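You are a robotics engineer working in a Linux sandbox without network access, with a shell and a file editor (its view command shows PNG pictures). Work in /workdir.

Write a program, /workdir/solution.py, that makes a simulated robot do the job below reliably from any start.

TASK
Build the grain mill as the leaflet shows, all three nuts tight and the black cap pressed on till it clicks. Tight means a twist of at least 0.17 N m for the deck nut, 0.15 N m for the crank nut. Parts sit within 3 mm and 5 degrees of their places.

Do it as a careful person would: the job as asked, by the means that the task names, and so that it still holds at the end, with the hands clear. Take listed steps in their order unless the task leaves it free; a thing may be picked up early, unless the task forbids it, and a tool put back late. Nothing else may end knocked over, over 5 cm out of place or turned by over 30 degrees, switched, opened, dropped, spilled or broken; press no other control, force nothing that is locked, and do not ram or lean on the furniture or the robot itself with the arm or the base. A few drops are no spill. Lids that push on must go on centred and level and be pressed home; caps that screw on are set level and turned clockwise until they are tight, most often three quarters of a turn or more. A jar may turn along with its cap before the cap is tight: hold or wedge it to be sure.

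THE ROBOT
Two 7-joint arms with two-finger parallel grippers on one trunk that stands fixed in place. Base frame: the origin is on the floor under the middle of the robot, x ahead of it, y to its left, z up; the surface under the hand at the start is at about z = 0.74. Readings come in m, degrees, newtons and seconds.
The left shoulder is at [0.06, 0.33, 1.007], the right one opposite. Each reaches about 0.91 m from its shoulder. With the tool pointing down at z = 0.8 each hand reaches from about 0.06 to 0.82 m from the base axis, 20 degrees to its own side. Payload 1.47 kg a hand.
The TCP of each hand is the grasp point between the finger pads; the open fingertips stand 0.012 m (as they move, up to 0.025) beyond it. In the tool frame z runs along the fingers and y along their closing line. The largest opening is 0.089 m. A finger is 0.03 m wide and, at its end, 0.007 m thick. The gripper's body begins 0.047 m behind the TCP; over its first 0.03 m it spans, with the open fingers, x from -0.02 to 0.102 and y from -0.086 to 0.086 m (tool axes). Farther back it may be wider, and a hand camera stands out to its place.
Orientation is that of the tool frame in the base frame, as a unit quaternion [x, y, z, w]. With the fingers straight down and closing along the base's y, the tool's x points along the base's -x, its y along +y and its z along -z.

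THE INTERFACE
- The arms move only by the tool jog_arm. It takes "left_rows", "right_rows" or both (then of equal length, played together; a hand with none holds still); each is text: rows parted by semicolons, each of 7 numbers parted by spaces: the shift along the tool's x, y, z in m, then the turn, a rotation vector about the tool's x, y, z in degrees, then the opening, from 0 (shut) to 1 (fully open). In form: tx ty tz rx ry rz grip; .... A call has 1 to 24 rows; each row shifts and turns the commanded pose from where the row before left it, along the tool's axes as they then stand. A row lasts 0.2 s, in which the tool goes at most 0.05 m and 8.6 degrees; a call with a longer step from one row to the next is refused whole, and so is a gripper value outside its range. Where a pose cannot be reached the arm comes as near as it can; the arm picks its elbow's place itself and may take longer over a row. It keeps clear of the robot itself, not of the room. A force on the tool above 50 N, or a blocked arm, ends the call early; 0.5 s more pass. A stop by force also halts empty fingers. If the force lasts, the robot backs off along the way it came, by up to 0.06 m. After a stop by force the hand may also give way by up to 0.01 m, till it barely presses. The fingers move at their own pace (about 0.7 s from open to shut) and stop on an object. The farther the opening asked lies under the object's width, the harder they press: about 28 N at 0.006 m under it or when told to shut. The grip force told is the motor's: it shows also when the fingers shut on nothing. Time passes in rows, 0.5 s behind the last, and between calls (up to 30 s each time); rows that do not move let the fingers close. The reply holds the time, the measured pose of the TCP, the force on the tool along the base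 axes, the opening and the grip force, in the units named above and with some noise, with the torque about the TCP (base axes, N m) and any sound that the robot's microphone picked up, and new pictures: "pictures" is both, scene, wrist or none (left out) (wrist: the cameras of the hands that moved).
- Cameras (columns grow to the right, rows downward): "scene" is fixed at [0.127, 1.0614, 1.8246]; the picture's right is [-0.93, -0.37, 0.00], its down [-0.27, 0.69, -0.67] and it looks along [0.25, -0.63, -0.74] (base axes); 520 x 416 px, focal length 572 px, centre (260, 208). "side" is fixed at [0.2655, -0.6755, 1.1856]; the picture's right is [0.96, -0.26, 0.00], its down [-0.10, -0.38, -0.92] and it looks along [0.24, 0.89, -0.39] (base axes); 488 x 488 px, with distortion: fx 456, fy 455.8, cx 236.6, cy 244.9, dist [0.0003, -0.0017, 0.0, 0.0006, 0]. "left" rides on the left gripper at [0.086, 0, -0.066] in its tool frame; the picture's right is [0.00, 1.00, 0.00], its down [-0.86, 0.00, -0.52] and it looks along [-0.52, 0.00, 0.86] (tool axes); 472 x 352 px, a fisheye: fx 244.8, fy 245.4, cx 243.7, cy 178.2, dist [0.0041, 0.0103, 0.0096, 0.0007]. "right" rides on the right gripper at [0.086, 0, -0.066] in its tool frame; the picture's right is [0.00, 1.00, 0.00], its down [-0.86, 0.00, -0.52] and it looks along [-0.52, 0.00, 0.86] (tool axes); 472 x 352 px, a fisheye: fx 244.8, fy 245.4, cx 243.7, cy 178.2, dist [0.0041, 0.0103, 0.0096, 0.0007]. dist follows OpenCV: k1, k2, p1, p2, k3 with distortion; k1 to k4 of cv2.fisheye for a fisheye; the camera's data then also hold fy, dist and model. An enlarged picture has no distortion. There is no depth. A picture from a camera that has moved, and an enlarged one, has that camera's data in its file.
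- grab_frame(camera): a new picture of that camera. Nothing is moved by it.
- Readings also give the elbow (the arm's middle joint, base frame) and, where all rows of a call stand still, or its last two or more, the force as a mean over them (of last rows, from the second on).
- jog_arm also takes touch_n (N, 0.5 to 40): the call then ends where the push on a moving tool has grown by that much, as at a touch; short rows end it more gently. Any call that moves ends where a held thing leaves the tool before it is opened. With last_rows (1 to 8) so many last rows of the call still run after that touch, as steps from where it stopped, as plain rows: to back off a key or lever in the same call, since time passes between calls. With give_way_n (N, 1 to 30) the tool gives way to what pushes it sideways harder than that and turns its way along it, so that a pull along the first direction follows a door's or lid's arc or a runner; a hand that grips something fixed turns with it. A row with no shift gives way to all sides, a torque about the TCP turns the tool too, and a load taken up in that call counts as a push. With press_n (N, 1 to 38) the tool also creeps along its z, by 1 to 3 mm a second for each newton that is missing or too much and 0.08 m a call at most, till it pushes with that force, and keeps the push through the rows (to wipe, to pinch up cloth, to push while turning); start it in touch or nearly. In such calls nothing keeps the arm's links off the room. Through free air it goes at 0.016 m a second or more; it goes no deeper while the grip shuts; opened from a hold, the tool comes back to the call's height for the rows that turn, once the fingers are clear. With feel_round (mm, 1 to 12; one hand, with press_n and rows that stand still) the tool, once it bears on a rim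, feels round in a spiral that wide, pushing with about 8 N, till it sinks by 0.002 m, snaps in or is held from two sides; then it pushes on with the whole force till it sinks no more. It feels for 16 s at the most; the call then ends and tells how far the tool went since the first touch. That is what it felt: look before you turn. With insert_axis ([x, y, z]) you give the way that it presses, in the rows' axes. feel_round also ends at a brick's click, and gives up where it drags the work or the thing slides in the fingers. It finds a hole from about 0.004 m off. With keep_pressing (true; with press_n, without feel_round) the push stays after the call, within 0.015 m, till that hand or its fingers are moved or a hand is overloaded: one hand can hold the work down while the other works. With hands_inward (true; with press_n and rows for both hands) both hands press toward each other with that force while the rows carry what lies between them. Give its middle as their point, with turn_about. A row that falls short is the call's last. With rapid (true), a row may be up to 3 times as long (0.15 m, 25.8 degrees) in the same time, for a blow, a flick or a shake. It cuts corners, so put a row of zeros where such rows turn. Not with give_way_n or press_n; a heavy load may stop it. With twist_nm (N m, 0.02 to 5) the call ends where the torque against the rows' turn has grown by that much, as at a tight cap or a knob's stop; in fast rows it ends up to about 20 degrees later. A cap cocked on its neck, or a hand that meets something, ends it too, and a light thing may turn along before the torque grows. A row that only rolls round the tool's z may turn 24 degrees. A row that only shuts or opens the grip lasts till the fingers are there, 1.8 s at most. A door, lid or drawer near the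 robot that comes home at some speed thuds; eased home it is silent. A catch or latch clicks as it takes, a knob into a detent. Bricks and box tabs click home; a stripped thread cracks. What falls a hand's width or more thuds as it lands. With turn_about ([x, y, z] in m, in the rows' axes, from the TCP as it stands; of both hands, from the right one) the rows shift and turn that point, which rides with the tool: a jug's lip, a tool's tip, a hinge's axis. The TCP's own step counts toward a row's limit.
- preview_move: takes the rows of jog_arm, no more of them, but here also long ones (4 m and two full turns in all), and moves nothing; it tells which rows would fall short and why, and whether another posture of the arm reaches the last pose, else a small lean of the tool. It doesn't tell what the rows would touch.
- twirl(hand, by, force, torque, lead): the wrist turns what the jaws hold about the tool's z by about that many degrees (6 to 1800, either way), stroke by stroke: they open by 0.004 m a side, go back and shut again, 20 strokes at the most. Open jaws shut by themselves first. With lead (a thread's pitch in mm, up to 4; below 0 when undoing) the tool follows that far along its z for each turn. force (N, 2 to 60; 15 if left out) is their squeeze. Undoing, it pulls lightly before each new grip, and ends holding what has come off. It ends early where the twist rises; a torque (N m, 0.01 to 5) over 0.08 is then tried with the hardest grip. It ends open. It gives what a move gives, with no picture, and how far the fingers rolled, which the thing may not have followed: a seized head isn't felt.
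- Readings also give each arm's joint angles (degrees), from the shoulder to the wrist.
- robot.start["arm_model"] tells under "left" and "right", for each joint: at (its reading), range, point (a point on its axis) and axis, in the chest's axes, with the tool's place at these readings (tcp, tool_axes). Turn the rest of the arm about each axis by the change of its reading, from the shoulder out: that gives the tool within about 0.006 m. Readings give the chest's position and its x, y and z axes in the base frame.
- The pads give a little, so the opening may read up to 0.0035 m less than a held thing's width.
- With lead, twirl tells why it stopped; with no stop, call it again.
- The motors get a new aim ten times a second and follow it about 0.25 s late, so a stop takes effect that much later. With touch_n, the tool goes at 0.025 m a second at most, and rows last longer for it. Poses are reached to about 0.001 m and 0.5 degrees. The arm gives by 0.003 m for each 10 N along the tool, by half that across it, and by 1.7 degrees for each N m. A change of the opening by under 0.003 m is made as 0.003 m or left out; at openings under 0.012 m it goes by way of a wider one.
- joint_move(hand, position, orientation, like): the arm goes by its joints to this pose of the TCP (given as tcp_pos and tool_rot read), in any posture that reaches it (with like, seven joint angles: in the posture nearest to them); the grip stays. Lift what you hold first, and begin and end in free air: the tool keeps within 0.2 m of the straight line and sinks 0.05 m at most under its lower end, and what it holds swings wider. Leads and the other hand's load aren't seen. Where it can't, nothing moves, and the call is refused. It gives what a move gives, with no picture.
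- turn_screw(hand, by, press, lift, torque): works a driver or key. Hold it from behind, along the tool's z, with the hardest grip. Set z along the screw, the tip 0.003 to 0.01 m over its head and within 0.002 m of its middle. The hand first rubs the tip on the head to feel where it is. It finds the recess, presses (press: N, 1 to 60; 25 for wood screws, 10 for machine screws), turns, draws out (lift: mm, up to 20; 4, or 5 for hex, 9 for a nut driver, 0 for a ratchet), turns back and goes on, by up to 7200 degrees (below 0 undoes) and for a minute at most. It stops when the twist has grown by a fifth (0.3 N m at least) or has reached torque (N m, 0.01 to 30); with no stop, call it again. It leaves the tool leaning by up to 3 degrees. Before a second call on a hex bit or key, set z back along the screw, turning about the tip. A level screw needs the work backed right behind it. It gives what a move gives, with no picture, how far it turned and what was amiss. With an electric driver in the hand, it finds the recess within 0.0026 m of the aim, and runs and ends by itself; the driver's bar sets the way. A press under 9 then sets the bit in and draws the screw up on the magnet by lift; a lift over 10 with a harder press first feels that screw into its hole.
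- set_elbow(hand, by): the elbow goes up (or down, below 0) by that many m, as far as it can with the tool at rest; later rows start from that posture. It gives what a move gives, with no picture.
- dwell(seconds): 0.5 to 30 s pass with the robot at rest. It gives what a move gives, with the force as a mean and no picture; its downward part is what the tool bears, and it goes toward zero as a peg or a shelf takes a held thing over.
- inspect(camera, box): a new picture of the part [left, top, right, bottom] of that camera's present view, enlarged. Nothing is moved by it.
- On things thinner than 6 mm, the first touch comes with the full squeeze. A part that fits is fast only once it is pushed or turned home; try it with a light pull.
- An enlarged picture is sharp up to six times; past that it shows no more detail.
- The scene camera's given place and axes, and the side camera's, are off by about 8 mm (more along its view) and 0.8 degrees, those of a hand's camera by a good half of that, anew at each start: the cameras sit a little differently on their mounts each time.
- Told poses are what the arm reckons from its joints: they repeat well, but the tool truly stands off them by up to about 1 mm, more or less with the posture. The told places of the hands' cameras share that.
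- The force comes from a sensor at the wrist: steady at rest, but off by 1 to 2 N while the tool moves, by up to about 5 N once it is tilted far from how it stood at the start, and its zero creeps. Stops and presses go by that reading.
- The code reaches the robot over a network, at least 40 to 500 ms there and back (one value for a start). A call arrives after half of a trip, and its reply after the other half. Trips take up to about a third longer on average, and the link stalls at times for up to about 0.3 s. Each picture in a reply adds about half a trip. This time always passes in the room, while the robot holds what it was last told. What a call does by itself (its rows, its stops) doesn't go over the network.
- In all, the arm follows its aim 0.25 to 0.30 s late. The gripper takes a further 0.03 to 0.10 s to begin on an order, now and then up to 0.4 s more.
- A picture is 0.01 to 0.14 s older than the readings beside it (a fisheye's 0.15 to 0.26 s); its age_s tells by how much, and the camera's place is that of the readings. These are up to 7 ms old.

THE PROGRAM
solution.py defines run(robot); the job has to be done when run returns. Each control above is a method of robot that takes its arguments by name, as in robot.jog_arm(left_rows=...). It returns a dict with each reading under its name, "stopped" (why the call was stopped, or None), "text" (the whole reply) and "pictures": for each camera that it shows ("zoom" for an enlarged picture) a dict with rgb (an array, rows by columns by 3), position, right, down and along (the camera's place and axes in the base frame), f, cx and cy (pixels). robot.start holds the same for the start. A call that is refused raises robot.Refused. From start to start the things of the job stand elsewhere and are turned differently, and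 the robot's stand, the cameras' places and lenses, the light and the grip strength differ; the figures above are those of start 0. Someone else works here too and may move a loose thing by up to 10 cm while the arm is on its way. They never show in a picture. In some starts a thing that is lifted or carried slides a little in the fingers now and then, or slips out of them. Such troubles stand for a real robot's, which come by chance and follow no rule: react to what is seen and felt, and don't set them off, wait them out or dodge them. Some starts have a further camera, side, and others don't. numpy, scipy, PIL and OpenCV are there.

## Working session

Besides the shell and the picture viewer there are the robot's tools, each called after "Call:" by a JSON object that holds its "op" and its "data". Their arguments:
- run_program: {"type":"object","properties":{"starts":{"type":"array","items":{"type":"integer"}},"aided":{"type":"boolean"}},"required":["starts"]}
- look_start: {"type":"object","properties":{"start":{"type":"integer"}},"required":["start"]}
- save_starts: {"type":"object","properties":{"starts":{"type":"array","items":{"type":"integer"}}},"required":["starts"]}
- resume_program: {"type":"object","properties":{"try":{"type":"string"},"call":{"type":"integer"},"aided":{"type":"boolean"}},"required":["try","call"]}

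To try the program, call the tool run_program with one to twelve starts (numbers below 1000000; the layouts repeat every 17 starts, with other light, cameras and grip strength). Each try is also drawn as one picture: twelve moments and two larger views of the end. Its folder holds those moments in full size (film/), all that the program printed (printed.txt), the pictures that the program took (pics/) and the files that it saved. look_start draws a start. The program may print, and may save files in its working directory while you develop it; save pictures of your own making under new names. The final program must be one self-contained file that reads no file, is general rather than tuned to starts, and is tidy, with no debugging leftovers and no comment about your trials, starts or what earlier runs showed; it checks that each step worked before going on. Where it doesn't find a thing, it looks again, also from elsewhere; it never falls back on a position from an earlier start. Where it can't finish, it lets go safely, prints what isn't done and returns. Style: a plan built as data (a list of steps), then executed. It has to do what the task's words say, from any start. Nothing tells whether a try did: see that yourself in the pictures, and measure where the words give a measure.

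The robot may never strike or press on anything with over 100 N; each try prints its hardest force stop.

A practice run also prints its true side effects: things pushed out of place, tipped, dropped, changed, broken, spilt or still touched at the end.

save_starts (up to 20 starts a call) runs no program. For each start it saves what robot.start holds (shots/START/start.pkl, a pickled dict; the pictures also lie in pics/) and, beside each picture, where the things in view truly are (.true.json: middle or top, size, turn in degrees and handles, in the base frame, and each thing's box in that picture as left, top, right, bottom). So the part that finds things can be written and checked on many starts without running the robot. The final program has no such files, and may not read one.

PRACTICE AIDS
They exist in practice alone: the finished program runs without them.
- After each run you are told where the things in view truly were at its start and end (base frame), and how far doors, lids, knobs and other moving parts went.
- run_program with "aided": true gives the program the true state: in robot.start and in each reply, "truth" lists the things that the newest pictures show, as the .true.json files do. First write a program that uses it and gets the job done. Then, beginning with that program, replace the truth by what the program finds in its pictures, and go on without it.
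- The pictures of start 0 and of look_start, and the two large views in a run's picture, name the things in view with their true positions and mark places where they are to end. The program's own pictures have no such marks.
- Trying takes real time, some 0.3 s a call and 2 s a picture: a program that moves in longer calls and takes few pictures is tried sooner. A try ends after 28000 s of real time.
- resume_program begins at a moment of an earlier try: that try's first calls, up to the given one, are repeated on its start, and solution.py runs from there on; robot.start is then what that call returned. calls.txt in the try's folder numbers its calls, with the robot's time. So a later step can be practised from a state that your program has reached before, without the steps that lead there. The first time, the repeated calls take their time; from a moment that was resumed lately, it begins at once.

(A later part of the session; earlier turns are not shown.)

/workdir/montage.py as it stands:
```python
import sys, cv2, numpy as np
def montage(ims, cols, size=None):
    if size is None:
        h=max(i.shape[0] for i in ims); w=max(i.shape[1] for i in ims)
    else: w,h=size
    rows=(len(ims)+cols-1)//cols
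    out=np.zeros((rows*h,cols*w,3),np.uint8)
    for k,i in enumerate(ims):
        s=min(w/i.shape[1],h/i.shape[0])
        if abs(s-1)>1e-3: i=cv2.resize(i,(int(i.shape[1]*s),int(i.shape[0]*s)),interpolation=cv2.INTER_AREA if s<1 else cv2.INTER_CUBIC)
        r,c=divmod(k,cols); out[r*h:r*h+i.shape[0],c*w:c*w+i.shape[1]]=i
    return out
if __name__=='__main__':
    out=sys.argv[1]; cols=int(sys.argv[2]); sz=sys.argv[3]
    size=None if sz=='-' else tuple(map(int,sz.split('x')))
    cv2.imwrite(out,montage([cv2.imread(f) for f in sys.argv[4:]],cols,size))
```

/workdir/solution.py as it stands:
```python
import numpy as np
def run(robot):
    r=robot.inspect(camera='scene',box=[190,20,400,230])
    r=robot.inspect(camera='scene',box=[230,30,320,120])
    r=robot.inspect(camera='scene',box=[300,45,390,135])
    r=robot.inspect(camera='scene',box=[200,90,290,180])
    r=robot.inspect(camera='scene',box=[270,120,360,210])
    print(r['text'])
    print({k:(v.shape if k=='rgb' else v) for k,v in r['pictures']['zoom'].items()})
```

View /workdir/v/m.png

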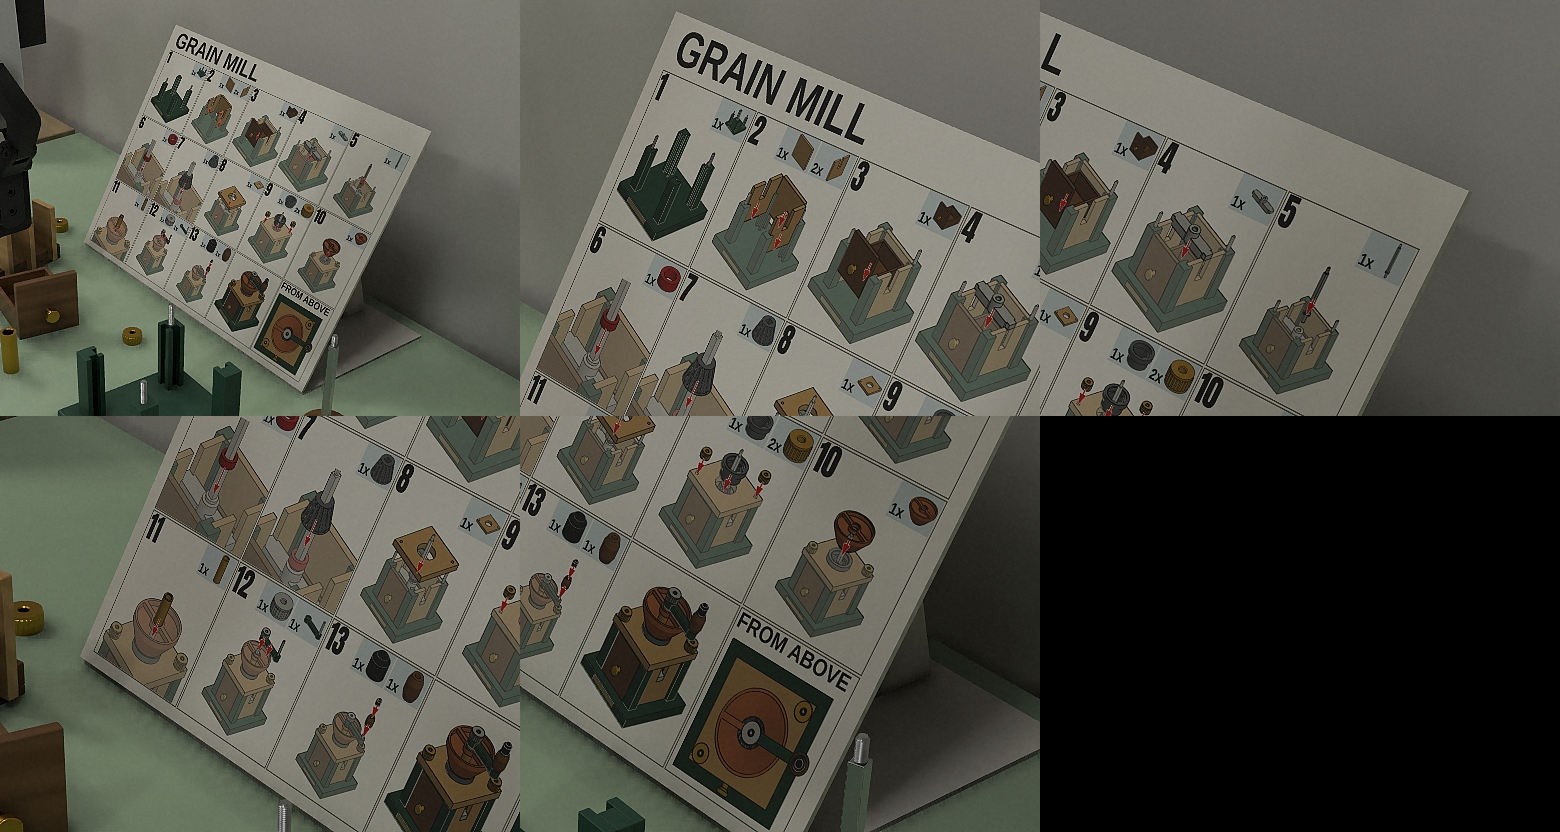

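View /workdir/runs/002_start1/film.png

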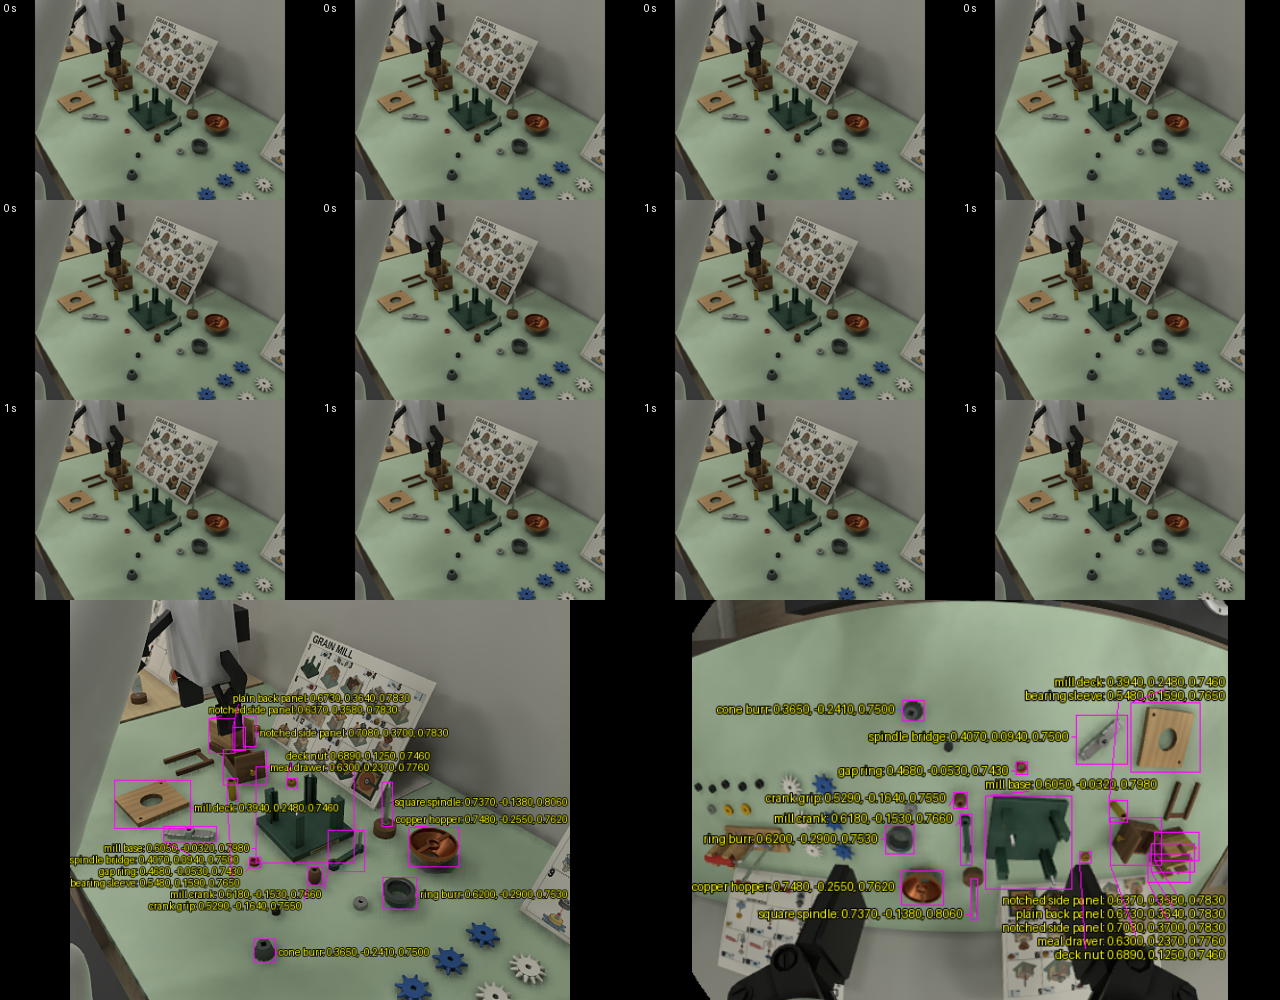

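```bash
cd /workdir && cat > base_lib.py <<'EOF'
import math, pickle
import numpy as np
import cv2
from scipy.spatial.transform import Rotation as Rot

DOWN = np.diag([-1.0, 1.0, -1.0])
def rz(d): return Rot.from_euler('z', d, degrees=True).as_matrix()
def ry(d): return Rot.from_euler('y', d, degrees=True).as_matrix()
def rx(d): return Rot.from_euler('x', d, degrees=True).as_matrix()

class Bot:
    def __init__(self, robot):
        self.robot = robot
        self.last = robot.start
        self.grip = {'left': 1.0, 'right': 1.0}
        self.shots = []
    def pose(self, hand):
        return np.array(self.last[hand + '_tcp_pos']), Rot.from_quat(self.last[hand + '_tool_rot']).as_matrix()
    def rows(self, hand, p1, R1, step=0.045, turn=8.0):
        p0, R0 = self.pose(hand)
        rv = Rot.from_matrix(R0.T @ R1).as_rotvec()
        n = max(1, math.ceil(np.linalg.norm(p1 - p0) / step), math.ceil(math.degrees(np.linalg.norm(rv)) / turn))
        out = []
        for i in range(n):
            R = R0 @ Rot.from_rotvec(rv * i / n).as_matrix()
            out.append(list(R.T @ (p1 - p0) / n) + list(np.degrees(rv) / n) + [self.grip[hand]])
        return out
    def jog(self, hand, rows, **kw):
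        for i in range(0, len(rows), 24):
            text = '; '.join(' '.join('%.6f' % v for v in r) for r in rows[i:i + 24])
            self.last = self.robot.jog_arm(**{hand + '_rows': text}, **kw)
            if self.last['stopped']: break
        return self.last
    def go(self, hand, p, R, step=0.045, **kw):
        r = self.jog(hand, self.rows(hand, np.array(p, float), R, step), **kw)
        p1, R1 = self.pose(hand)
        print(hand, 'go', np.round(p, 4), 'err', np.round((p1 - p) * 1000, 1), round(math.degrees(Rot.from_matrix(R1.T @ R).magnitude()), 2), r['stopped'], r[hand + '_joint angles'])
        return r
    def zoom(self, hand, point, half, tag=''):
        p, R = self.pose(hand)
        c = self.robot.start['pictures'][hand]
        p0 = np.array(self.robot.start[hand + '_tcp_pos']); R0 = Rot.from_quat(self.robot.start[hand + '_tool_rot']).as_matrix()
        Rc = R @ R0.T @ np.stack([c['right'], c['down'], c['along']], 1)
        pc = p + R @ R0.T @ (c['position'] - p0)
        v = Rc.T @ (np.array(point) - pc)
        th = math.atan2(math.hypot(v[0], v[1]), v[2]); k = c['dist']
        td = th * (1 + k[0] * th**2 + k[1] * th**4 + k[2] * th**6 + k[3] * th**8)
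        s = td / max(math.hypot(v[0], v[1]), 1e-9)
        u, w = c['cx'] + c['f'] * s * v[0], c['cy'] + c['fy'] * s * v[1]
        h = c['f'] * half / np.linalg.norm(v)
        box = [int(max(0, u - h * 1.34)), int(max(0, w - h)), int(min(472, u + h * 1.34)), int(min(352, w + h))]
        r = self.robot.inspect(camera=hand, box=box)
        pic = dict(r['pictures']['zoom']); pic.update(tag=tag, hand=hand, tcp=p, R=R, box=box)
        self.shots.append(pic)
        return r
    def save(self, name='shots.pkl'):
        pickle.dump(self.shots, open(name, 'wb'))
EOF
cat > exp1.py <<'EOF'
def run(robot):
    b = Bot(robot)
    r = b.go('right', [0.55, -0.1, 1.05], DOWN)
    print(r['text'])
    r = b.go('right', [0.55, -0.1, 1.05], DOWN)
    r = b.go('right', [0.60, -0.03, 1.02], ry(-25) @ DOWN, pictures='wrist')
    for z in (0.93, 0.86, 0.80):
        for y in (0.08, -0.02, -0.12):
            x = 0.86 + (z - 0.8) * 0.6
            r = b.zoom('right', [x, y, z], 0.05, 'leaf')
    print(r['text']); print({k: v for k, v in r['pictures']['zoom'].items() if k != 'rgb'}, b.shots[-1]['box'])
    print(r.keys())
    r = robot.preview_move(left_rows='-0.3 0.2 0.3 0 0 0 1; -0.05 0 0 0 0 0 1; -0.05 0 0 0 0 0 1; -0.05 0 0 0 0 0 1')
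    print(r)
    r = robot.preview_move(left_rows='-0.1 0 0.1 0 0 0 1; 0 0 0 0 0 45 1; 0 0 0 0 0 45 1; 0 0 0 0 0 45 1')
    print(r)
    b.save()
EOF
cat base_lib.py exp1.py > solution.py
```

```text
(no output)
```

Call:
{"op": "run_program", "data": {"starts": [1]}}

```text
start 1: the program ran to its end; ended at 7 s after 14 calls; force stops 0; side effects: none; picture: runs/003_start1/film.png
truly, at the start (base frame, m): mill base middle [0.605, -0.032, 0.798], turned -4.0 degrees; notched side panel middle [0.637, 0.358, 0.783], turned -80.0 degrees; plain back panel middle [0.673, 0.364, 0.783], turned -80.0 degrees; notched side panel middle [0.708, 0.37, 0.783], turned -80.0 degrees; meal drawer middle [0.63, 0.237, 0.776], turned -11.0 degrees; spindle bridge middle [0.407, 0.094, 0.75], turned 137.0 degrees; square spindle middle [0.737, -0.138, 0.806], turned -73.0 degrees; gap ring middle [0.468, -0.053, 0.743], turned 95.0 degrees; cone burr middle [0.365, -0.241, 0.75], turned 157.0 degrees; bearing sleeve middle [0.548, 0.159, 0.765], turned -174.0 degrees; mill deck middle [0.394, 0.248, 0.746], turned 2.0 degrees; ring burr middle [0.62, -0.29, 0.753], turned 9.0 degrees; copper hopper middle [0.748, -0.255, 0.762], turned -180.0 degrees; mill crank middle [0.618, -0.153, 0.766], turned 4.0 degrees; crank grip middle [0.529, -0.164, 0.755], turned 8.0 degrees; deck nut middle [0.689, 0.125, 0.746], turned 89.0 degrees
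truly, at the end (base frame, m): mill base middle [0.605, -0.032, 0.798], turned -4.0 degrees; notched side panel middle [0.637, 0.358, 0.783], turned -80.0 degrees; plain back panel middle [0.673, 0.364, 0.783], turned -80.0 degrees; notched side panel middle [0.708, 0.37, 0.783], turned -80.0 degrees; meal drawer middle [0.63, 0.237, 0.776], turned -11.0 degrees; spindle bridge middle [0.407, 0.094, 0.75], turned 137.0 degrees; square spindle middle [0.737, -0.138, 0.806], turned -73.0 degrees; gap ring middle [0.468, -0.053, 0.743], turned 95.0 degrees; cone burr middle [0.365, -0.241, 0.75], turned 157.0 degrees; bearing sleeve middle [0.548, 0.159, 0.765], turned -174.0 degrees; mill deck middle [0.394, 0.248, 0.746], turned 2.0 degrees; ring burr middle [0.62, -0.29, 0.753], turned 9.0 degrees; copper hopper middle [0.748, -0.255, 0.762], turned -180.0 degrees; mill crank middle [0.618, -0.153, 0.766], turned 4.0 degrees; crank grip middle [0.529, -0.164, 0.755], turned 8.0 degrees; deck nut middle [0.689, 0.125, 0.746], turned 89.0 degrees
right go [ 0.55 -0.1   1.05] err [-0.6  0.3  1.1] 0.16 None [57.0, 14.9, -37.4, 87.8, 9.2, 80.3, -161.1]
clock: 2.4
left_tcp_pos: [0.368, 0.1331, 1.1411]
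left_tool_rot: [0.001, 1.0, 0.0, 0.0]
left_contact_force: [-0.1, -0.2, -0.2]
left_ft_torque: [0.03, -0.01, -0.01]
left_gripper_width: 0.0888
left_gripper_force: 0.1
left_joint angles: [53.5, -21.0, -16.0, 108.2, -5.7, 92.0, -141.7]
left_elbow: [0.0368, 0.3852, 1.299]
right_tcp_pos: [0.5494, -0.0997, 1.0511]
right_tool_rot: [-0.001, 1.0, 0.001, 0.0]
right_contact_force: [0.0, 0.0, -0.1]
right_ft_torque: [-0.01, 0.01, 0.01]
right_gripper_width: 0.0888
right_gripper_force: 0.1
right_joint angles: [57.0, 14.9, -37.4, 87.8, 9.2, 80.3, -161.1]
right_elbow: [0.15, -0.2501, 1.279]
right joints allow a turn about the tool's z of: [360.0, -10.0]
chest position: [0.0, 0.0, 1.0071]
chest axes: [[1.0, 0.0, 0.0], [0.0, 1.0, 0.0], [0.0, 0.0, 1.0]]
right go [ 0.55 -0.1   1.05] err [-0.1 -0.3 -1.2] 0.16 None [56.9, 15.0, -37.4, 88.0, 9.2, 80.1, -161.3]
right go [ 0.6  -0.03  1.02] err [ 1.3 -0.3  0.6] 0.51 None [68.9, 15.7, -40.3, 100.6, -4.2, 46.1, -145.9]
6.15 times; it has an f, cx and cy of its own
{'position': array([ 0.4932, -0.0298,  1.0445]), 'right': array([ 0.0042,  1.    , -0.0093]), 'down': array([0.5587, 0.0054, 0.8294]), 'along': array([ 0.8294, -0.0086, -0.5586]), 'f': 1506.3, 'cx': 537.7, 'cy': 233.8, 'age_s': 0.245} [160, 151, 233, 206]
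dict_keys(['stopped', 'text', '6.15 times; it has an f, cx and cy of its own', 'pictures'])
{'stopped': None, 'text': 'left hand would fall short: row 4 (row 4: joint 7 at its end (1 is at the shoulder); short by 0.039 m and 0.0 degrees; no clear posture reaches the last pose from here; it does with the tool turned by [0.0, -30.0, 0.0] degrees about the base axes)', 'left hand would fall short': 'row 4 (row 4: joint 7 at its end (1 is at the shoulder); short by 0.039 m and 0.0 degrees; no clear posture reaches the last pose from here; it does with the tool turned by [0.0, -30.0, 0.0] degrees about the base axes)', 'pictures': {}}
{'stopped': None, 'text': 'left hand would fall short: row 3, 4 (row 3: joint 7 at its end (1 is at the shoulder); short by 0.0 m and 14.0 degrees; another posture of the arm reaches the last pose)', 'left hand would fall short': 'row 3, 4 (row 3: joint 7 at its end (1 is at the shoulder); short by 0.0 m and 14.0 degrees; another posture of the arm reaches the last pose)', 'pictures': {}}
```

```bash
cd /workdir && ls runs/003_start1 runs/003_start1/pics | tr '\n' ' '; cat runs/003_start1/calls.txt | tr '\n' ';'; python3 - <<'EOF'
import cv2,glob
from montage import montage
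fs=sorted(glob.glob('runs/003_start1/pics/*zoom.png'))
ims=[cv2.imread(f)[::-1,::-1].copy() for f in fs]
print(ims[0].shape)
cv2.imwrite('v/m.png',montage(ims,3))
EOF
```

```text
runs/003_start1: calls.txt film film.png pics printed.txt shots.pkl solution.py  runs/003_start1/pics: 000_left.json 000_left.png 000_right.json 000_right.png 000_scene.json 000_scene.png 000_side.json 000_side.png 003_right.json 003_right.png 005_zoom.json 005_zoom.png 006_zoom.json 006_zoom.png 007_zoom.json 007_zoom.png 008_zoom.json 008_zoom.png 009_zoom.json 009_zoom.png 010_zoom.json 010_zoom.png 011_zoom.json 011_zoom.png 012_zoom.json 012_zoom.png 013_zoom.json 013_zoom.png 1 2.4 s jog_arm;2 4.0 s jog_arm;3 5.6 s jog_arm;4 5.7 s inspect;5 5.8 s inspect;6 5.9 s inspect;7 6.0 s inspect;8 6.1 s inspect;9 6.2 s inspect;10 6.3 s inspect;11 6.4 s inspect;12 6.5 s inspect;13 6.6 s preview_move;14 6.7 s preview_move;(472, 472, 3)
```

View /workdir/v/m.png

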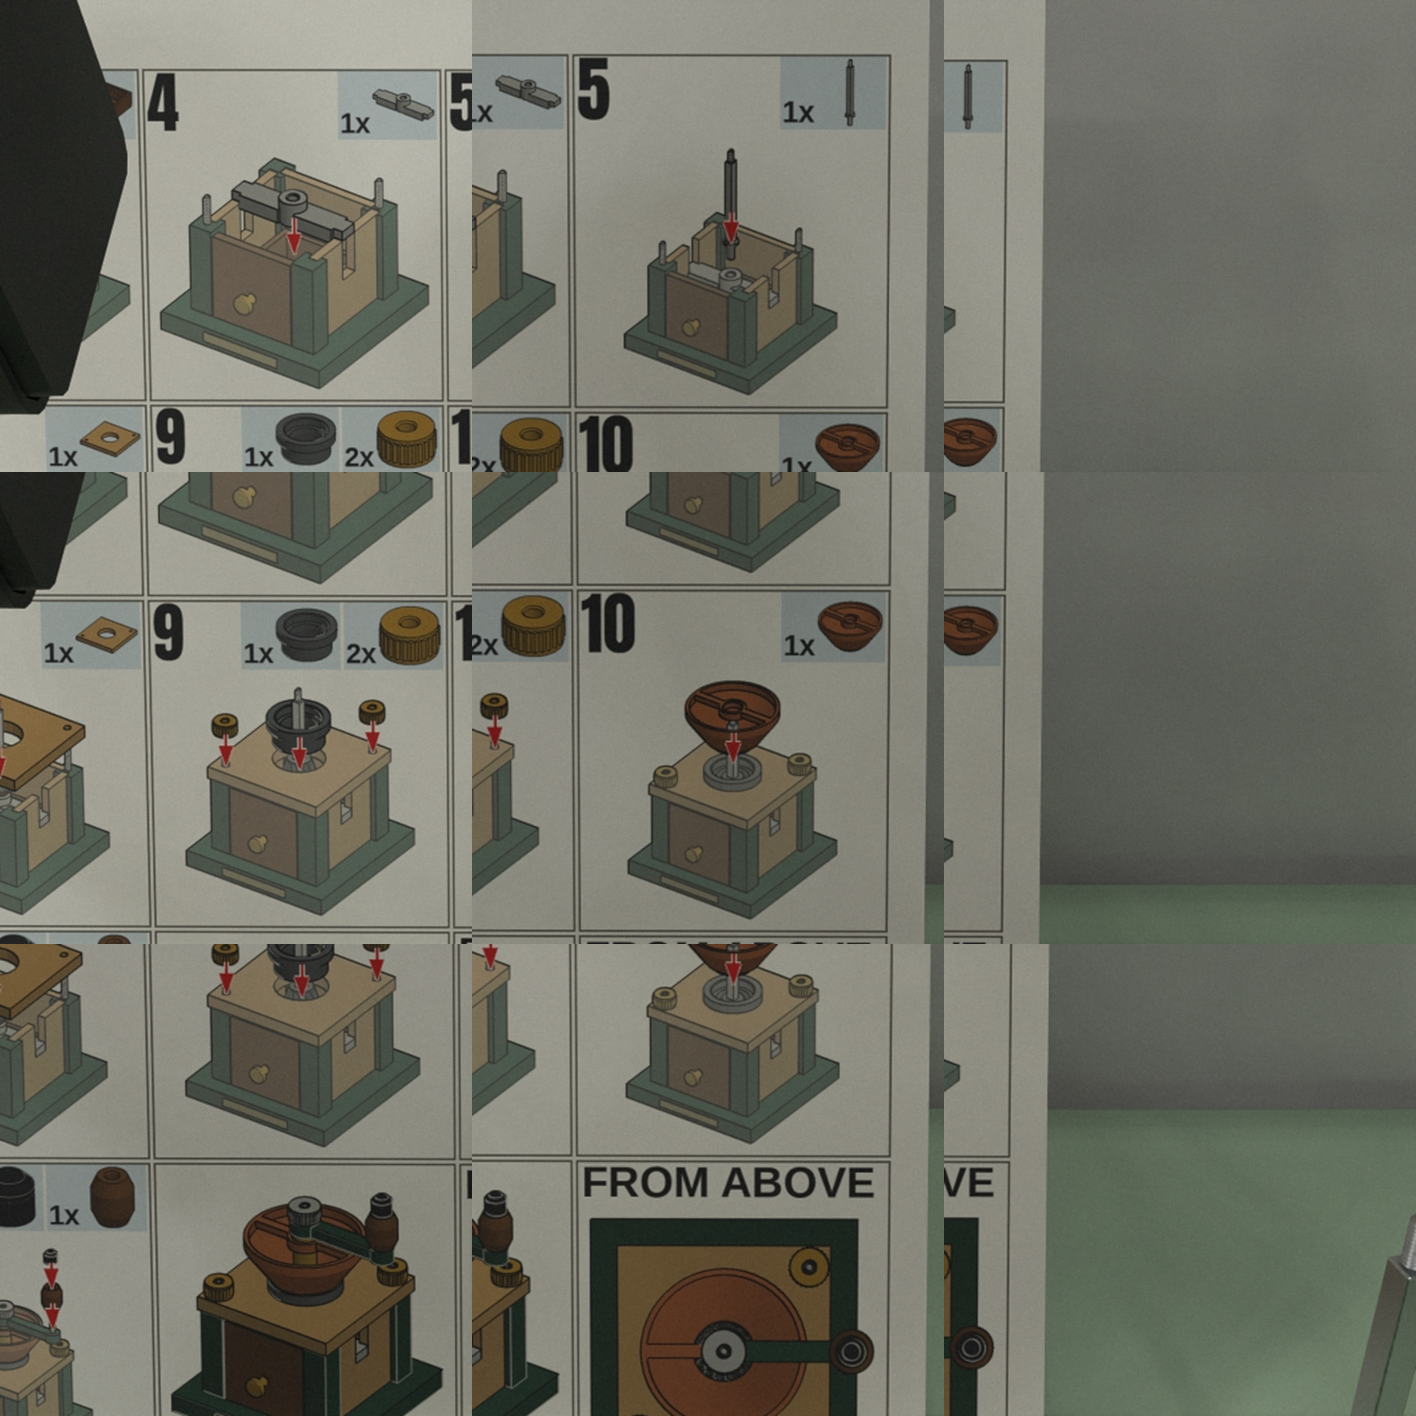

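```bash
cd /workdir && python3 - <<'EOF'
s=open('base_lib.py').read()
s=s.replace("""        self.shots = []
""","""        self.shots = []
        self.cmd = {h: self.pose(h) for h in self.grip}
""")
s=s.replace("""        p0, R0 = self.pose(hand)
        rv = Rot""","""        p0, R0 = self.cmd[hand]
        rv = Rot""")
s=s.replace("""        p1, R1 = self.pose(hand)
        print(hand""","""        p1, R1 = self.pose(hand)
        self.cmd[hand] = (np.array(p, float), R)
        if np.linalg.norm(p1 - p) > 0.004 or Rot.from_matrix(R1.T @ R).magnitude() > 0.03 or r['stopped']:
            print(r['text']); self.cmd[hand] = (p1, R1)
        if 1: print(hand""")
s=s.replace("int(max(0, u - h * 1.34))","int(max(0, u - h))").replace("int(min(472, u + h * 1.34))","int(min(472, u + h))")
s=s.replace("""    def save(""","""    def view(self, hand, point, yaw, pitch, dist, half, tag, off=12):
        '''camera looks at point from dist, tool pitched by pitch about its y, target off degrees above the axis'''
        R = rz(yaw) @ ry(-pitch) @ DOWN
        a = math.radians(31.2 - off)
        p = np.array(point) - R @ (np.array([0.086, 0, -0.066]) + dist * np.array([-math.sin(a), 0, math.cos(a)]))
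        self.go(hand, p, R)
        self.last = self.robot.dwell(seconds=0.5)
        return self.zoom(hand, point, half, tag)
    def save(""")
open('base_lib.py','w').write(s)
EOF
cat > exp1.py <<'EOF'
def run(robot):
    b = Bot(robot)
    b.go('left', [0.35, 0.45, 1.14], DOWN)
    r = b.go('right', [0.60, 0.06, 1.02], ry(-25) @ DOWN)
    for z, ys in ((0.93, (0.08,)), (0.86, (0.08,)), (0.79, (0.08, 0.0))):
        for y in ys:
            b.zoom('right', [0.86 + (z - 0.8) * 0.6, y, z], 0.05, 'leaf')
    r = b.go('right', [0.58, 0.17, 1.02], ry(-25) @ DOWN)
    for z in (0.93, 0.86, 0.79):
        for y in (0.22, 0.15):
            b.zoom('right', [0.86 + (z - 0.8) * 0.6, y, z], 0.05, 'leaf')
    base = [0.605, -0.032, 0.79]
    for yaw, pitch in ((0, 0), (-45, 20), (-90, 20), (-135, 0), (-180, -10), (-90, -19)):
        b.view('right', base, yaw, pitch, 0.27, 0.11, 'base')
    b.save()
EOF
cat base_lib.py exp1.py > solution.py
```

```text
(no output)
```

Call:
{"op": "run_program", "data": {"starts": [1]}}

```text
start 1: the program ran to its end; ended at 28 s after 31 calls; force stops 0; side effects: none; picture: runs/004_start1/film.png
truly, at the start (base frame, m): mill base middle [0.605, -0.032, 0.798], turned -4.0 degrees; notched side panel middle [0.637, 0.358, 0.783], turned -80.0 degrees; plain back panel middle [0.673, 0.364, 0.783], turned -80.0 degrees; notched side panel middle [0.708, 0.37, 0.783], turned -80.0 degrees; meal drawer middle [0.63, 0.237, 0.776], turned -11.0 degrees; spindle bridge middle [0.407, 0.094, 0.75], turned 137.0 degrees; square spindle middle [0.737, -0.138, 0.806], turned -73.0 degrees; gap ring middle [0.468, -0.053, 0.743], turned 95.0 degrees; cone burr middle [0.365, -0.241, 0.75], turned 157.0 degrees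; bearing sleeve middle [0.548, 0.159, 0.765], turned -174.0 degrees; mill deck middle [0.394, 0.248, 0.746], turned 2.0 degrees; ring burr middle [0.62, -0.29, 0.753], turned 9.0 degrees; copper hopper middle [0.748, -0.255, 0.762], turned -180.0 degrees; mill crank middle [0.618, -0.153, 0.766], turned 4.0 degrees; crank grip middle [0.529, -0.164, 0.755], turned 8.0 degrees; deck nut middle [0.689, 0.125, 0.746], turned 89.0 degrees
truly, at the end (base frame, m): mill base middle [0.605, -0.032, 0.798], turned -4.0 degrees; notched side panel middle [0.637, 0.358, 0.783], turned -80.0 degrees; plain back panel middle [0.673, 0.364, 0.783], turned -80.0 degrees; notched side panel middle [0.708, 0.37, 0.783], turned -80.0 degrees; meal drawer middle [0.63, 0.237, 0.776], turned -11.0 degrees; spindle bridge middle [0.407, 0.094, 0.75], turned 137.0 degrees; square spindle middle [0.737, -0.138, 0.806], turned -73.0 degrees; gap ring middle [0.468, -0.053, 0.743], turned 95.0 degrees; cone burr middle [0.365, -0.241, 0.75], turned 157.0 degrees; bearing sleeve middle [0.548, 0.159, 0.765], turned -174.0 degrees; mill deck middle [0.394, 0.248, 0.746], turned 2.0 degrees; ring burr middle [0.62, -0.29, 0.753], turned 9.0 degrees; copper hopper middle [0.748, -0.255, 0.762], turned -180.0 degrees; mill crank middle [0.618, -0.153, 0.766], turned 4.0 degrees; crank grip middle [0.529, -0.164, 0.755], turned 8.0 degrees; deck nut middle [0.689, 0.125, 0.746], turned 89.0 degrees
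left go [0.35 0.45 1.14] err [-0.5  0.3 -0.1] 0.26 None [53.8, -50.9, -40.4, 113.3, -31.5, 107.0, -164.8]
right go [0.6  0.06 1.02] err [-0.3  0.1  0.5] 0.04 None [62.5, 25.4, -28.2, 85.4, -4.5, 52.3, -139.2]
right go [0.58 0.17 1.02] err [-0.2  0.1  0.2] 0.18 None [62.4, 41.3, -23.5, 59.2, -2.8, 64.5, -132.4]
right go [ 0.6022 -0.032   0.979 ] err [-1.3  1.2  0.7] 0.36 None [42.8, 30.9, -19.7, 74.4, 10.2, 76.2, -157.2]
right go [0.5574 0.0156 0.9666] err [-0.   0.3 -0.2] 0.33 None [66.9, 28.7, -32.5, 85.9, -5.5, 66.9, -95.1]
clock: 16.3
left_tcp_pos: [0.3497, 0.4499, 1.1404]
left_tool_rot: [0.001, 1.0, 0.0, 0.0]
left_contact_force: [0.3, 0.0, 0.0]
left_ft_torque: [0.0, 0.05, 0.01]
left_gripper_width: 0.0888
left_gripper_force: 0.0
left_joint angles: [53.8, -50.6, -40.3, 113.2, -31.6, 107.0, -164.7]
left_elbow: [-0.0308, 0.512, 1.224]
right_tcp_pos: [0.5975, 0.0321, 0.9667]
right_tool_rot: [0.652, 0.738, -0.115, 0.131]
right_contact_force: [-0.4, -0.1, 0.2]
right_ft_torque: [0.02, -0.06, 0.03]
right_gripper_width: 0.0888
right_gripper_force: 0.0
right_joint angles: [47.2, 63.2, -32.6, 22.8, 10.6, 106.0, -65.7]
right_elbow: [0.272, -0.143, 1.0998]
right hand out of reach, approached as far as the arm can: row 6 (row 6: the arm is stretched; short by 0.008 m and 7.0 degrees)
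right joints allow a turn about the tool's z of: [240.0, -110.0]
chest position: [0.0, 0.0, 1.0071]
chest axes: [[1.0, 0.0, 0.0], [0.0, 1.0, 0.0], [0.0, 0.0, 1.0]]
right go [0.605  0.0353 0.9666] err [-7.5 -3.2  0.1] 7.09 None [47.2, 63.2, -32.6, 22.8, 10.6, 106.0, -65.7]
right go [ 0.607 -0.03   0.979] err [-0.1 -0.4 -0.7] 0.34 None [52.5, 35.8, -36.3, 71.7, 20.9, 79.0, -27.3]
right go [ 0.5749 -0.032   0.9766] err [ 0.1 -0.5 -0.4] 0.39 None [73.5, 24.7, -50.4, 95.5, 16.9, 59.9, 19.9]
right go [ 0.605  -0.0909  0.9696] err [ 0.3 -0.6 -0.1] 0.32 None [43.5, 22.7, -31.8, 92.8, 33.3, 66.7, -89.3]
```

```bash
cd /workdir && cat > showshots.py <<'EOF'
import sys,pickle,cv2,numpy as np
from montage import montage
run=sys.argv[1]; tags=sys.argv[2].split(','); cols=int(sys.argv[3]); size=int(sys.argv[4]) if len(sys.argv)>4 else 472
S=pickle.load(open(run+'/shots.pkl','rb'))
ims=[]
for i,s in enumerate(S):
    if s['tag'] in tags or str(i) in tags:
        im=np.ascontiguousarray(s['rgb'][::-1,::-1,::-1])
        im=np.clip(255*(im/255.)**0.7,0,255).astype(np.uint8)
        cv2.putText(im,str(i),(3,14),0,0.5,(0,0,255),1); ims.append(im)
cv2.imwrite('v/m.png',montage(ims,cols,(size,size)))
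EOF
python3 showshots.py runs/004_start1 leaf 4 400; cp v/m.png v/m2.png; python3 showshots.py runs/004_start1 base 3
```

```text
(no output)
```

View /workdir/v/m2.png

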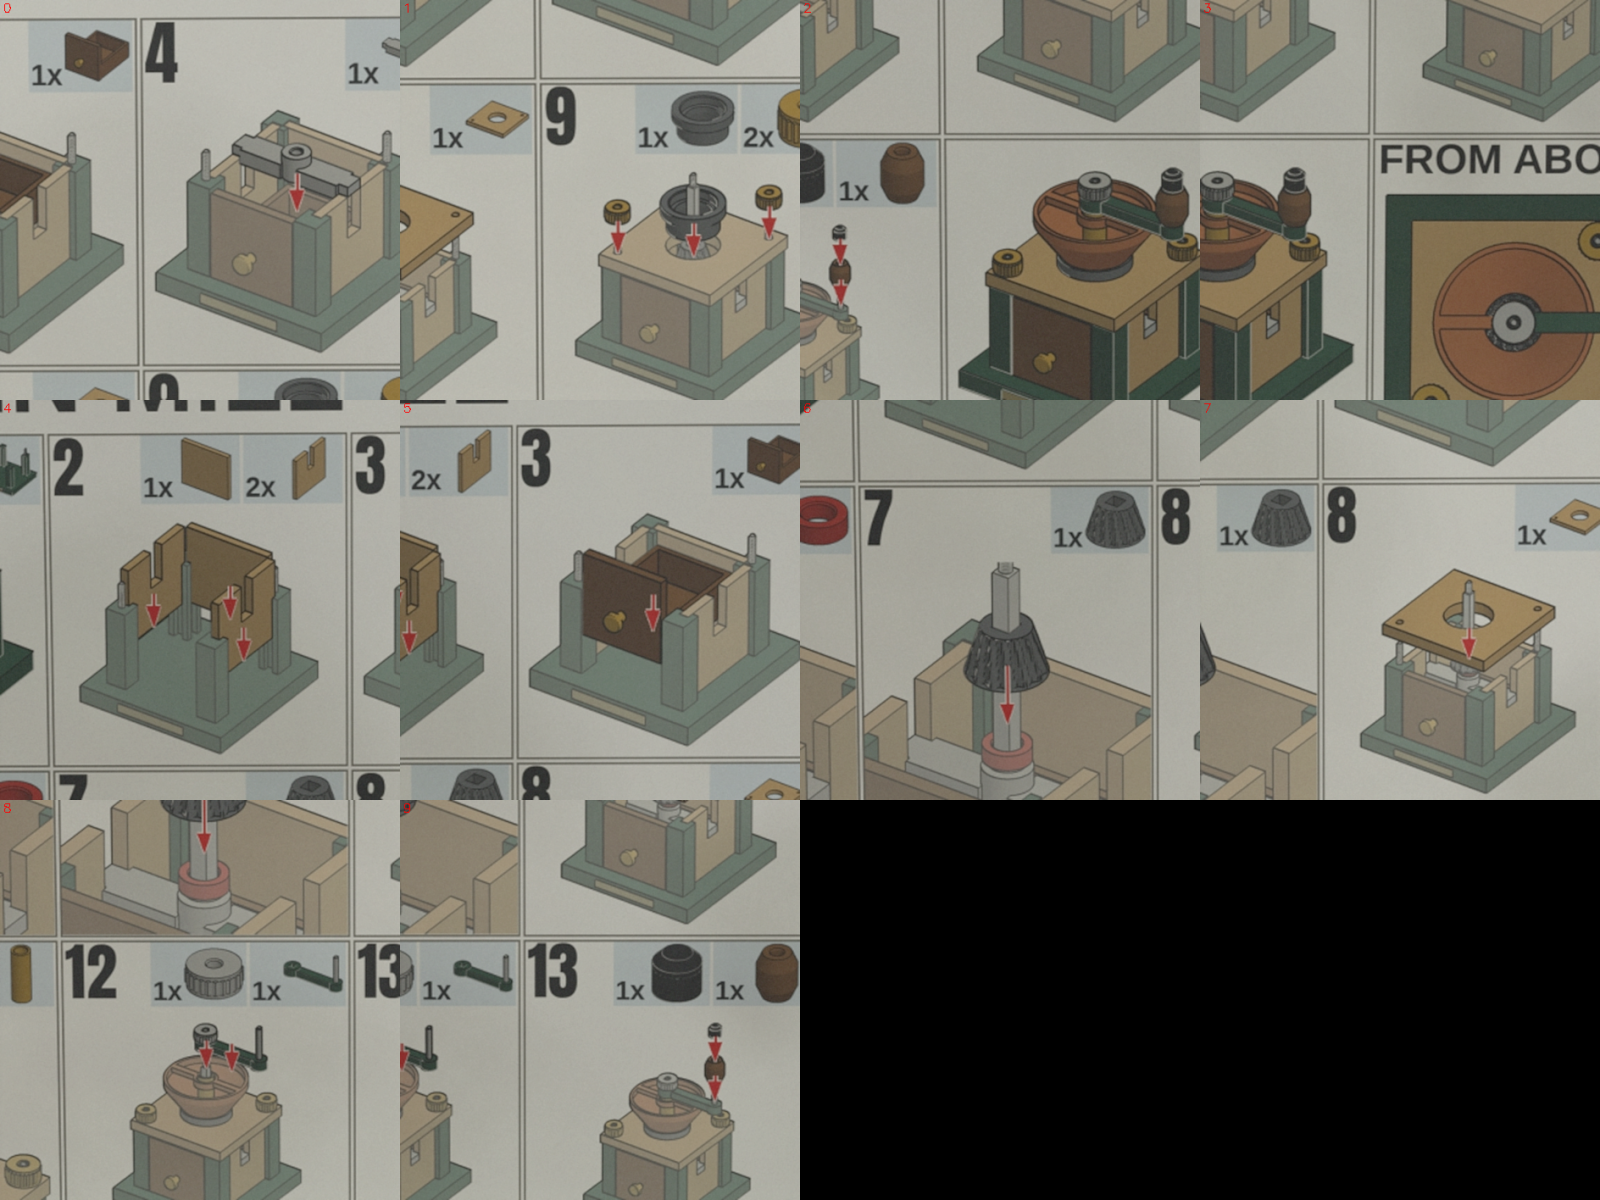

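View /workdir/v/m.png

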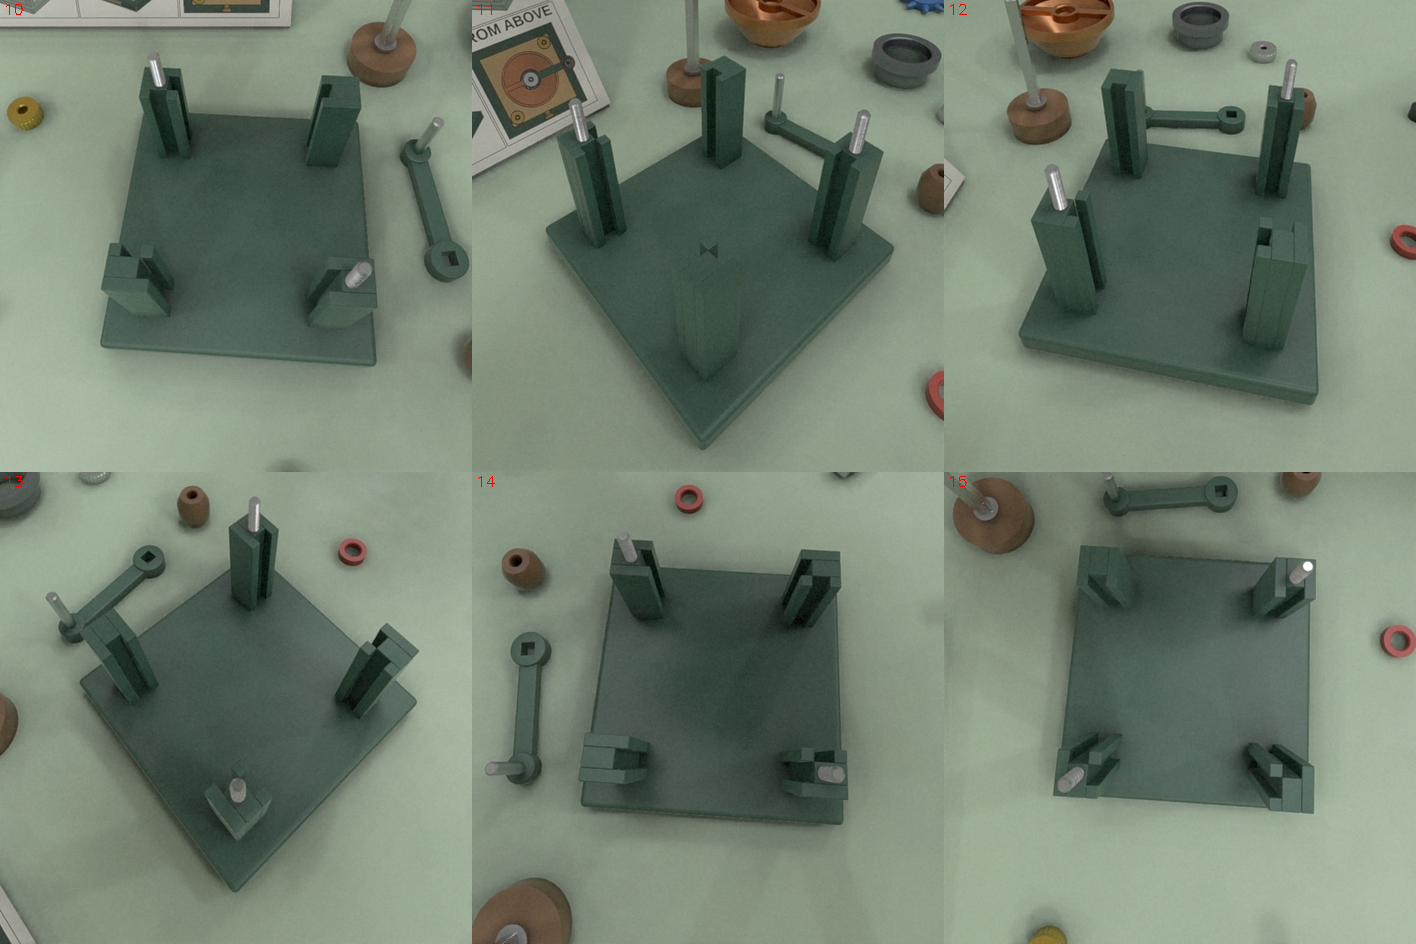

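```bash
cd /workdir
python3 - <<'EOF'
import pickle,numpy as np
s=pickle.load(open('shots/1/start.pkl','rb'))
c=s['pictures']['scene']
for u,v in((214,322),(302,315),(123,165)):
    d=c['along']+c['right']*(u-c['cx'])/c['f']+c['down']*(v-c['cy'])/c['f']
    print(c['position']+d*(0.746-c['position'][2])/d[2])
EOF
cat > exp1.py <<'EOF'
def run(robot):
    b = Bot(robot)
    b.go('left', [0.35, 0.45, 1.14], DOWN)
    R = [('spindle', [0.737, -0.138, 0.803], 0.075), ('hopper', [0.748, -0.255, 0.762], 0.06), ('ring', [0.62, -0.29, 0.753], 0.04), ('cnut', [0.572, -0.255, 0.745], 0.03),
         ('crank', [0.618, -0.153, 0.76], 0.06), ('grip', [0.529, -0.164, 0.755], 0.03), ('gap', [0.468, -0.053, 0.743], 0.03), ('cap', [0.435, -0.175, 0.745], 0.03), ('cone', [0.365, -0.241, 0.75], 0.03)]
    for name, p, half in R:
        far = p[0] > 0.7
        for yaw, pitch, d in ((-5, -12 if far else -19, 0.22), (-20, 35, 0.27), (-100 if not far else -60, 15, 0.24)):
            b.view('right', p, yaw, pitch, d + (0.05 if name == 'spindle' else 0), half, name)
    b.go('right', [0.35, -0.4, 1.14], DOWN)
    L = [('panels', [0.673, 0.364, 0.783], 0.08), ('drawer', [0.63, 0.237, 0.776], 0.075), ('dnut', [0.689, 0.125, 0.746], 0.03), ('sleeve', [0.548, 0.159, 0.765], 0.035),
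         ('bridge', [0.407, 0.094, 0.75], 0.06), ('deck', [0.394, 0.248, 0.746], 0.085), ('rest', [0.54, 0.34, 0.746], 0.085)]
    for name, p, half in L:
        for yaw, pitch, d in ((5, -19, 0.24), (20, 35, 0.28), (90, 15, 0.26)):
            b.view('left', p, yaw, pitch, d, half, name)
    b.save()
EOF
sed -i 's/        if 1: print(hand/        if 0: print(hand/; s/            print(r\[.text.\]); self.cmd/            print(hand, np.round(p, 3), r["stopped"], [v for k, v in r.items() if "reach" in k]); self.cmd/' base_lib.py
cat base_lib.py exp1.py > solution.py
```

```text
[ 0.42001641 -0.16091901  0.746     ]
[ 0.54636579 -0.24148848  0.746     ]
[0.54097525 0.41030995 0.746     ]
```

Call:
{"op": "run_program", "data": {"starts": [1]}}

```text
start 1: the program ran to its end; ended at 184 s after 146 calls; force stops 0; side effects: none; picture: runs/005_start1/film.png
truly, at the start (base frame, m): mill base middle [0.605, -0.032, 0.798], turned -4.0 degrees; notched side panel middle [0.637, 0.358, 0.783], turned -80.0 degrees; plain back panel middle [0.673, 0.364, 0.783], turned -80.0 degrees; notched side panel middle [0.708, 0.37, 0.783], turned -80.0 degrees; meal drawer middle [0.63, 0.237, 0.776], turned -11.0 degrees; spindle bridge middle [0.407, 0.094, 0.75], turned 137.0 degrees; square spindle middle [0.737, -0.138, 0.806], turned -73.0 degrees; gap ring middle [0.468, -0.053, 0.743], turned 95.0 degrees; cone burr middle [0.365, -0.241, 0.75], turned 157.0 degrees; bearing sleeve middle [0.548, 0.159, 0.765], turned -174.0 degrees; mill deck middle [0.394, 0.248, 0.746], turned 2.0 degrees; ring burr middle [0.62, -0.29, 0.753], turned 9.0 degrees; copper hopper middle [0.748, -0.255, 0.762], turned -180.0 degrees; mill crank middle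 [0.618, -0.153, 0.766], turned 4.0 degrees; crank grip middle [0.529, -0.164, 0.755], turned 8.0 degrees; deck nut middle [0.689, 0.125, 0.746], turned 89.0 degrees
truly, at the end (base frame, m): mill base middle [0.605, -0.032, 0.798], turned -4.0 degrees; notched side panel middle [0.637, 0.358, 0.783], turned -80.0 degrees; plain back panel middle [0.673, 0.364, 0.783], turned -80.0 degrees; notched side panel middle [0.708, 0.37, 0.783], turned -80.0 degrees; meal drawer middle [0.63, 0.237, 0.776], turned -11.0 degrees; spindle bridge middle [0.407, 0.094, 0.75], turned 137.0 degrees; square spindle middle [0.737, -0.138, 0.806], turned -73.0 degrees; gap ring middle [0.468, -0.053, 0.743], turned 95.0 degrees; cone burr middle [0.365, -0.241, 0.75], turned 157.0 degrees; bearing sleeve middle [0.548, 0.159, 0.765], turned -174.0 degrees; mill deck middle [0.394, 0.248, 0.746], turned 2.0 degrees; ring burr middle [0.62, -0.29, 0.753], turned 9.0 degrees; copper hopper middle [0.748, -0.255, 0.762], turned -180.0 degrees; mill crank middle [0.618, -0.153, 0.766], turned 4.0 degrees; crank grip middle [0.529, -0.164, 0.755], turned 8.0 degrees; deck nut middle [0.689, 0.125, 0.746], turned 89.0 degrees
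right [ 0.773 -0.141  0.988] None ['row 8 (row 8: the arm is stretched; short by 0.033 m and 1.0 degrees)']
right [ 0.791 -0.259  0.898] None ['row 3 (row 3: the arm is stretched; short by 0.018 m and 5.0 degrees)']
right [ 0.677 -0.158  0.89 ] None ['row 13 (row 13: the arm is stretched; short by 0.006 m and 4.0 degrees)']
left [0.732 0.369 0.933] None ['row 9 (row 9: the arm is stretched; short by 0.023 m and 1.0 degrees)']
left [0.689 0.242 0.926] None ['row 11 (row 11: joint 1 at its end (1 is at the shoulder); short by 0.003 m and 3.0 degrees)']
left [0.748 0.13  0.896] None ['row 8 (row 8: joint 1 at its end (1 is at the shoulder); short by 0.013 m and 8.0 degrees)']
left [0.689 0.079 0.92 ] None ['row 9 (row 9: joint 1 at its end (1 is at the shoulder); short by 0.011 m and 7.0 degrees)']
```

```bash
cd /workdir; python3 showshots.py runs/005_start1 spindle,hopper,ring,cnut 4 400; cp v/m.png v/m2.png; python3 showshots.py runs/005_start1 crank,grip,gap,cap,cone 5 320; cp v/m.png v/m3.png;  python3 showshots.py runs/005_start1 panels,drawer,dnut,sleeve,bridge,deck,rest 6 300
```

```text
(no output)
```

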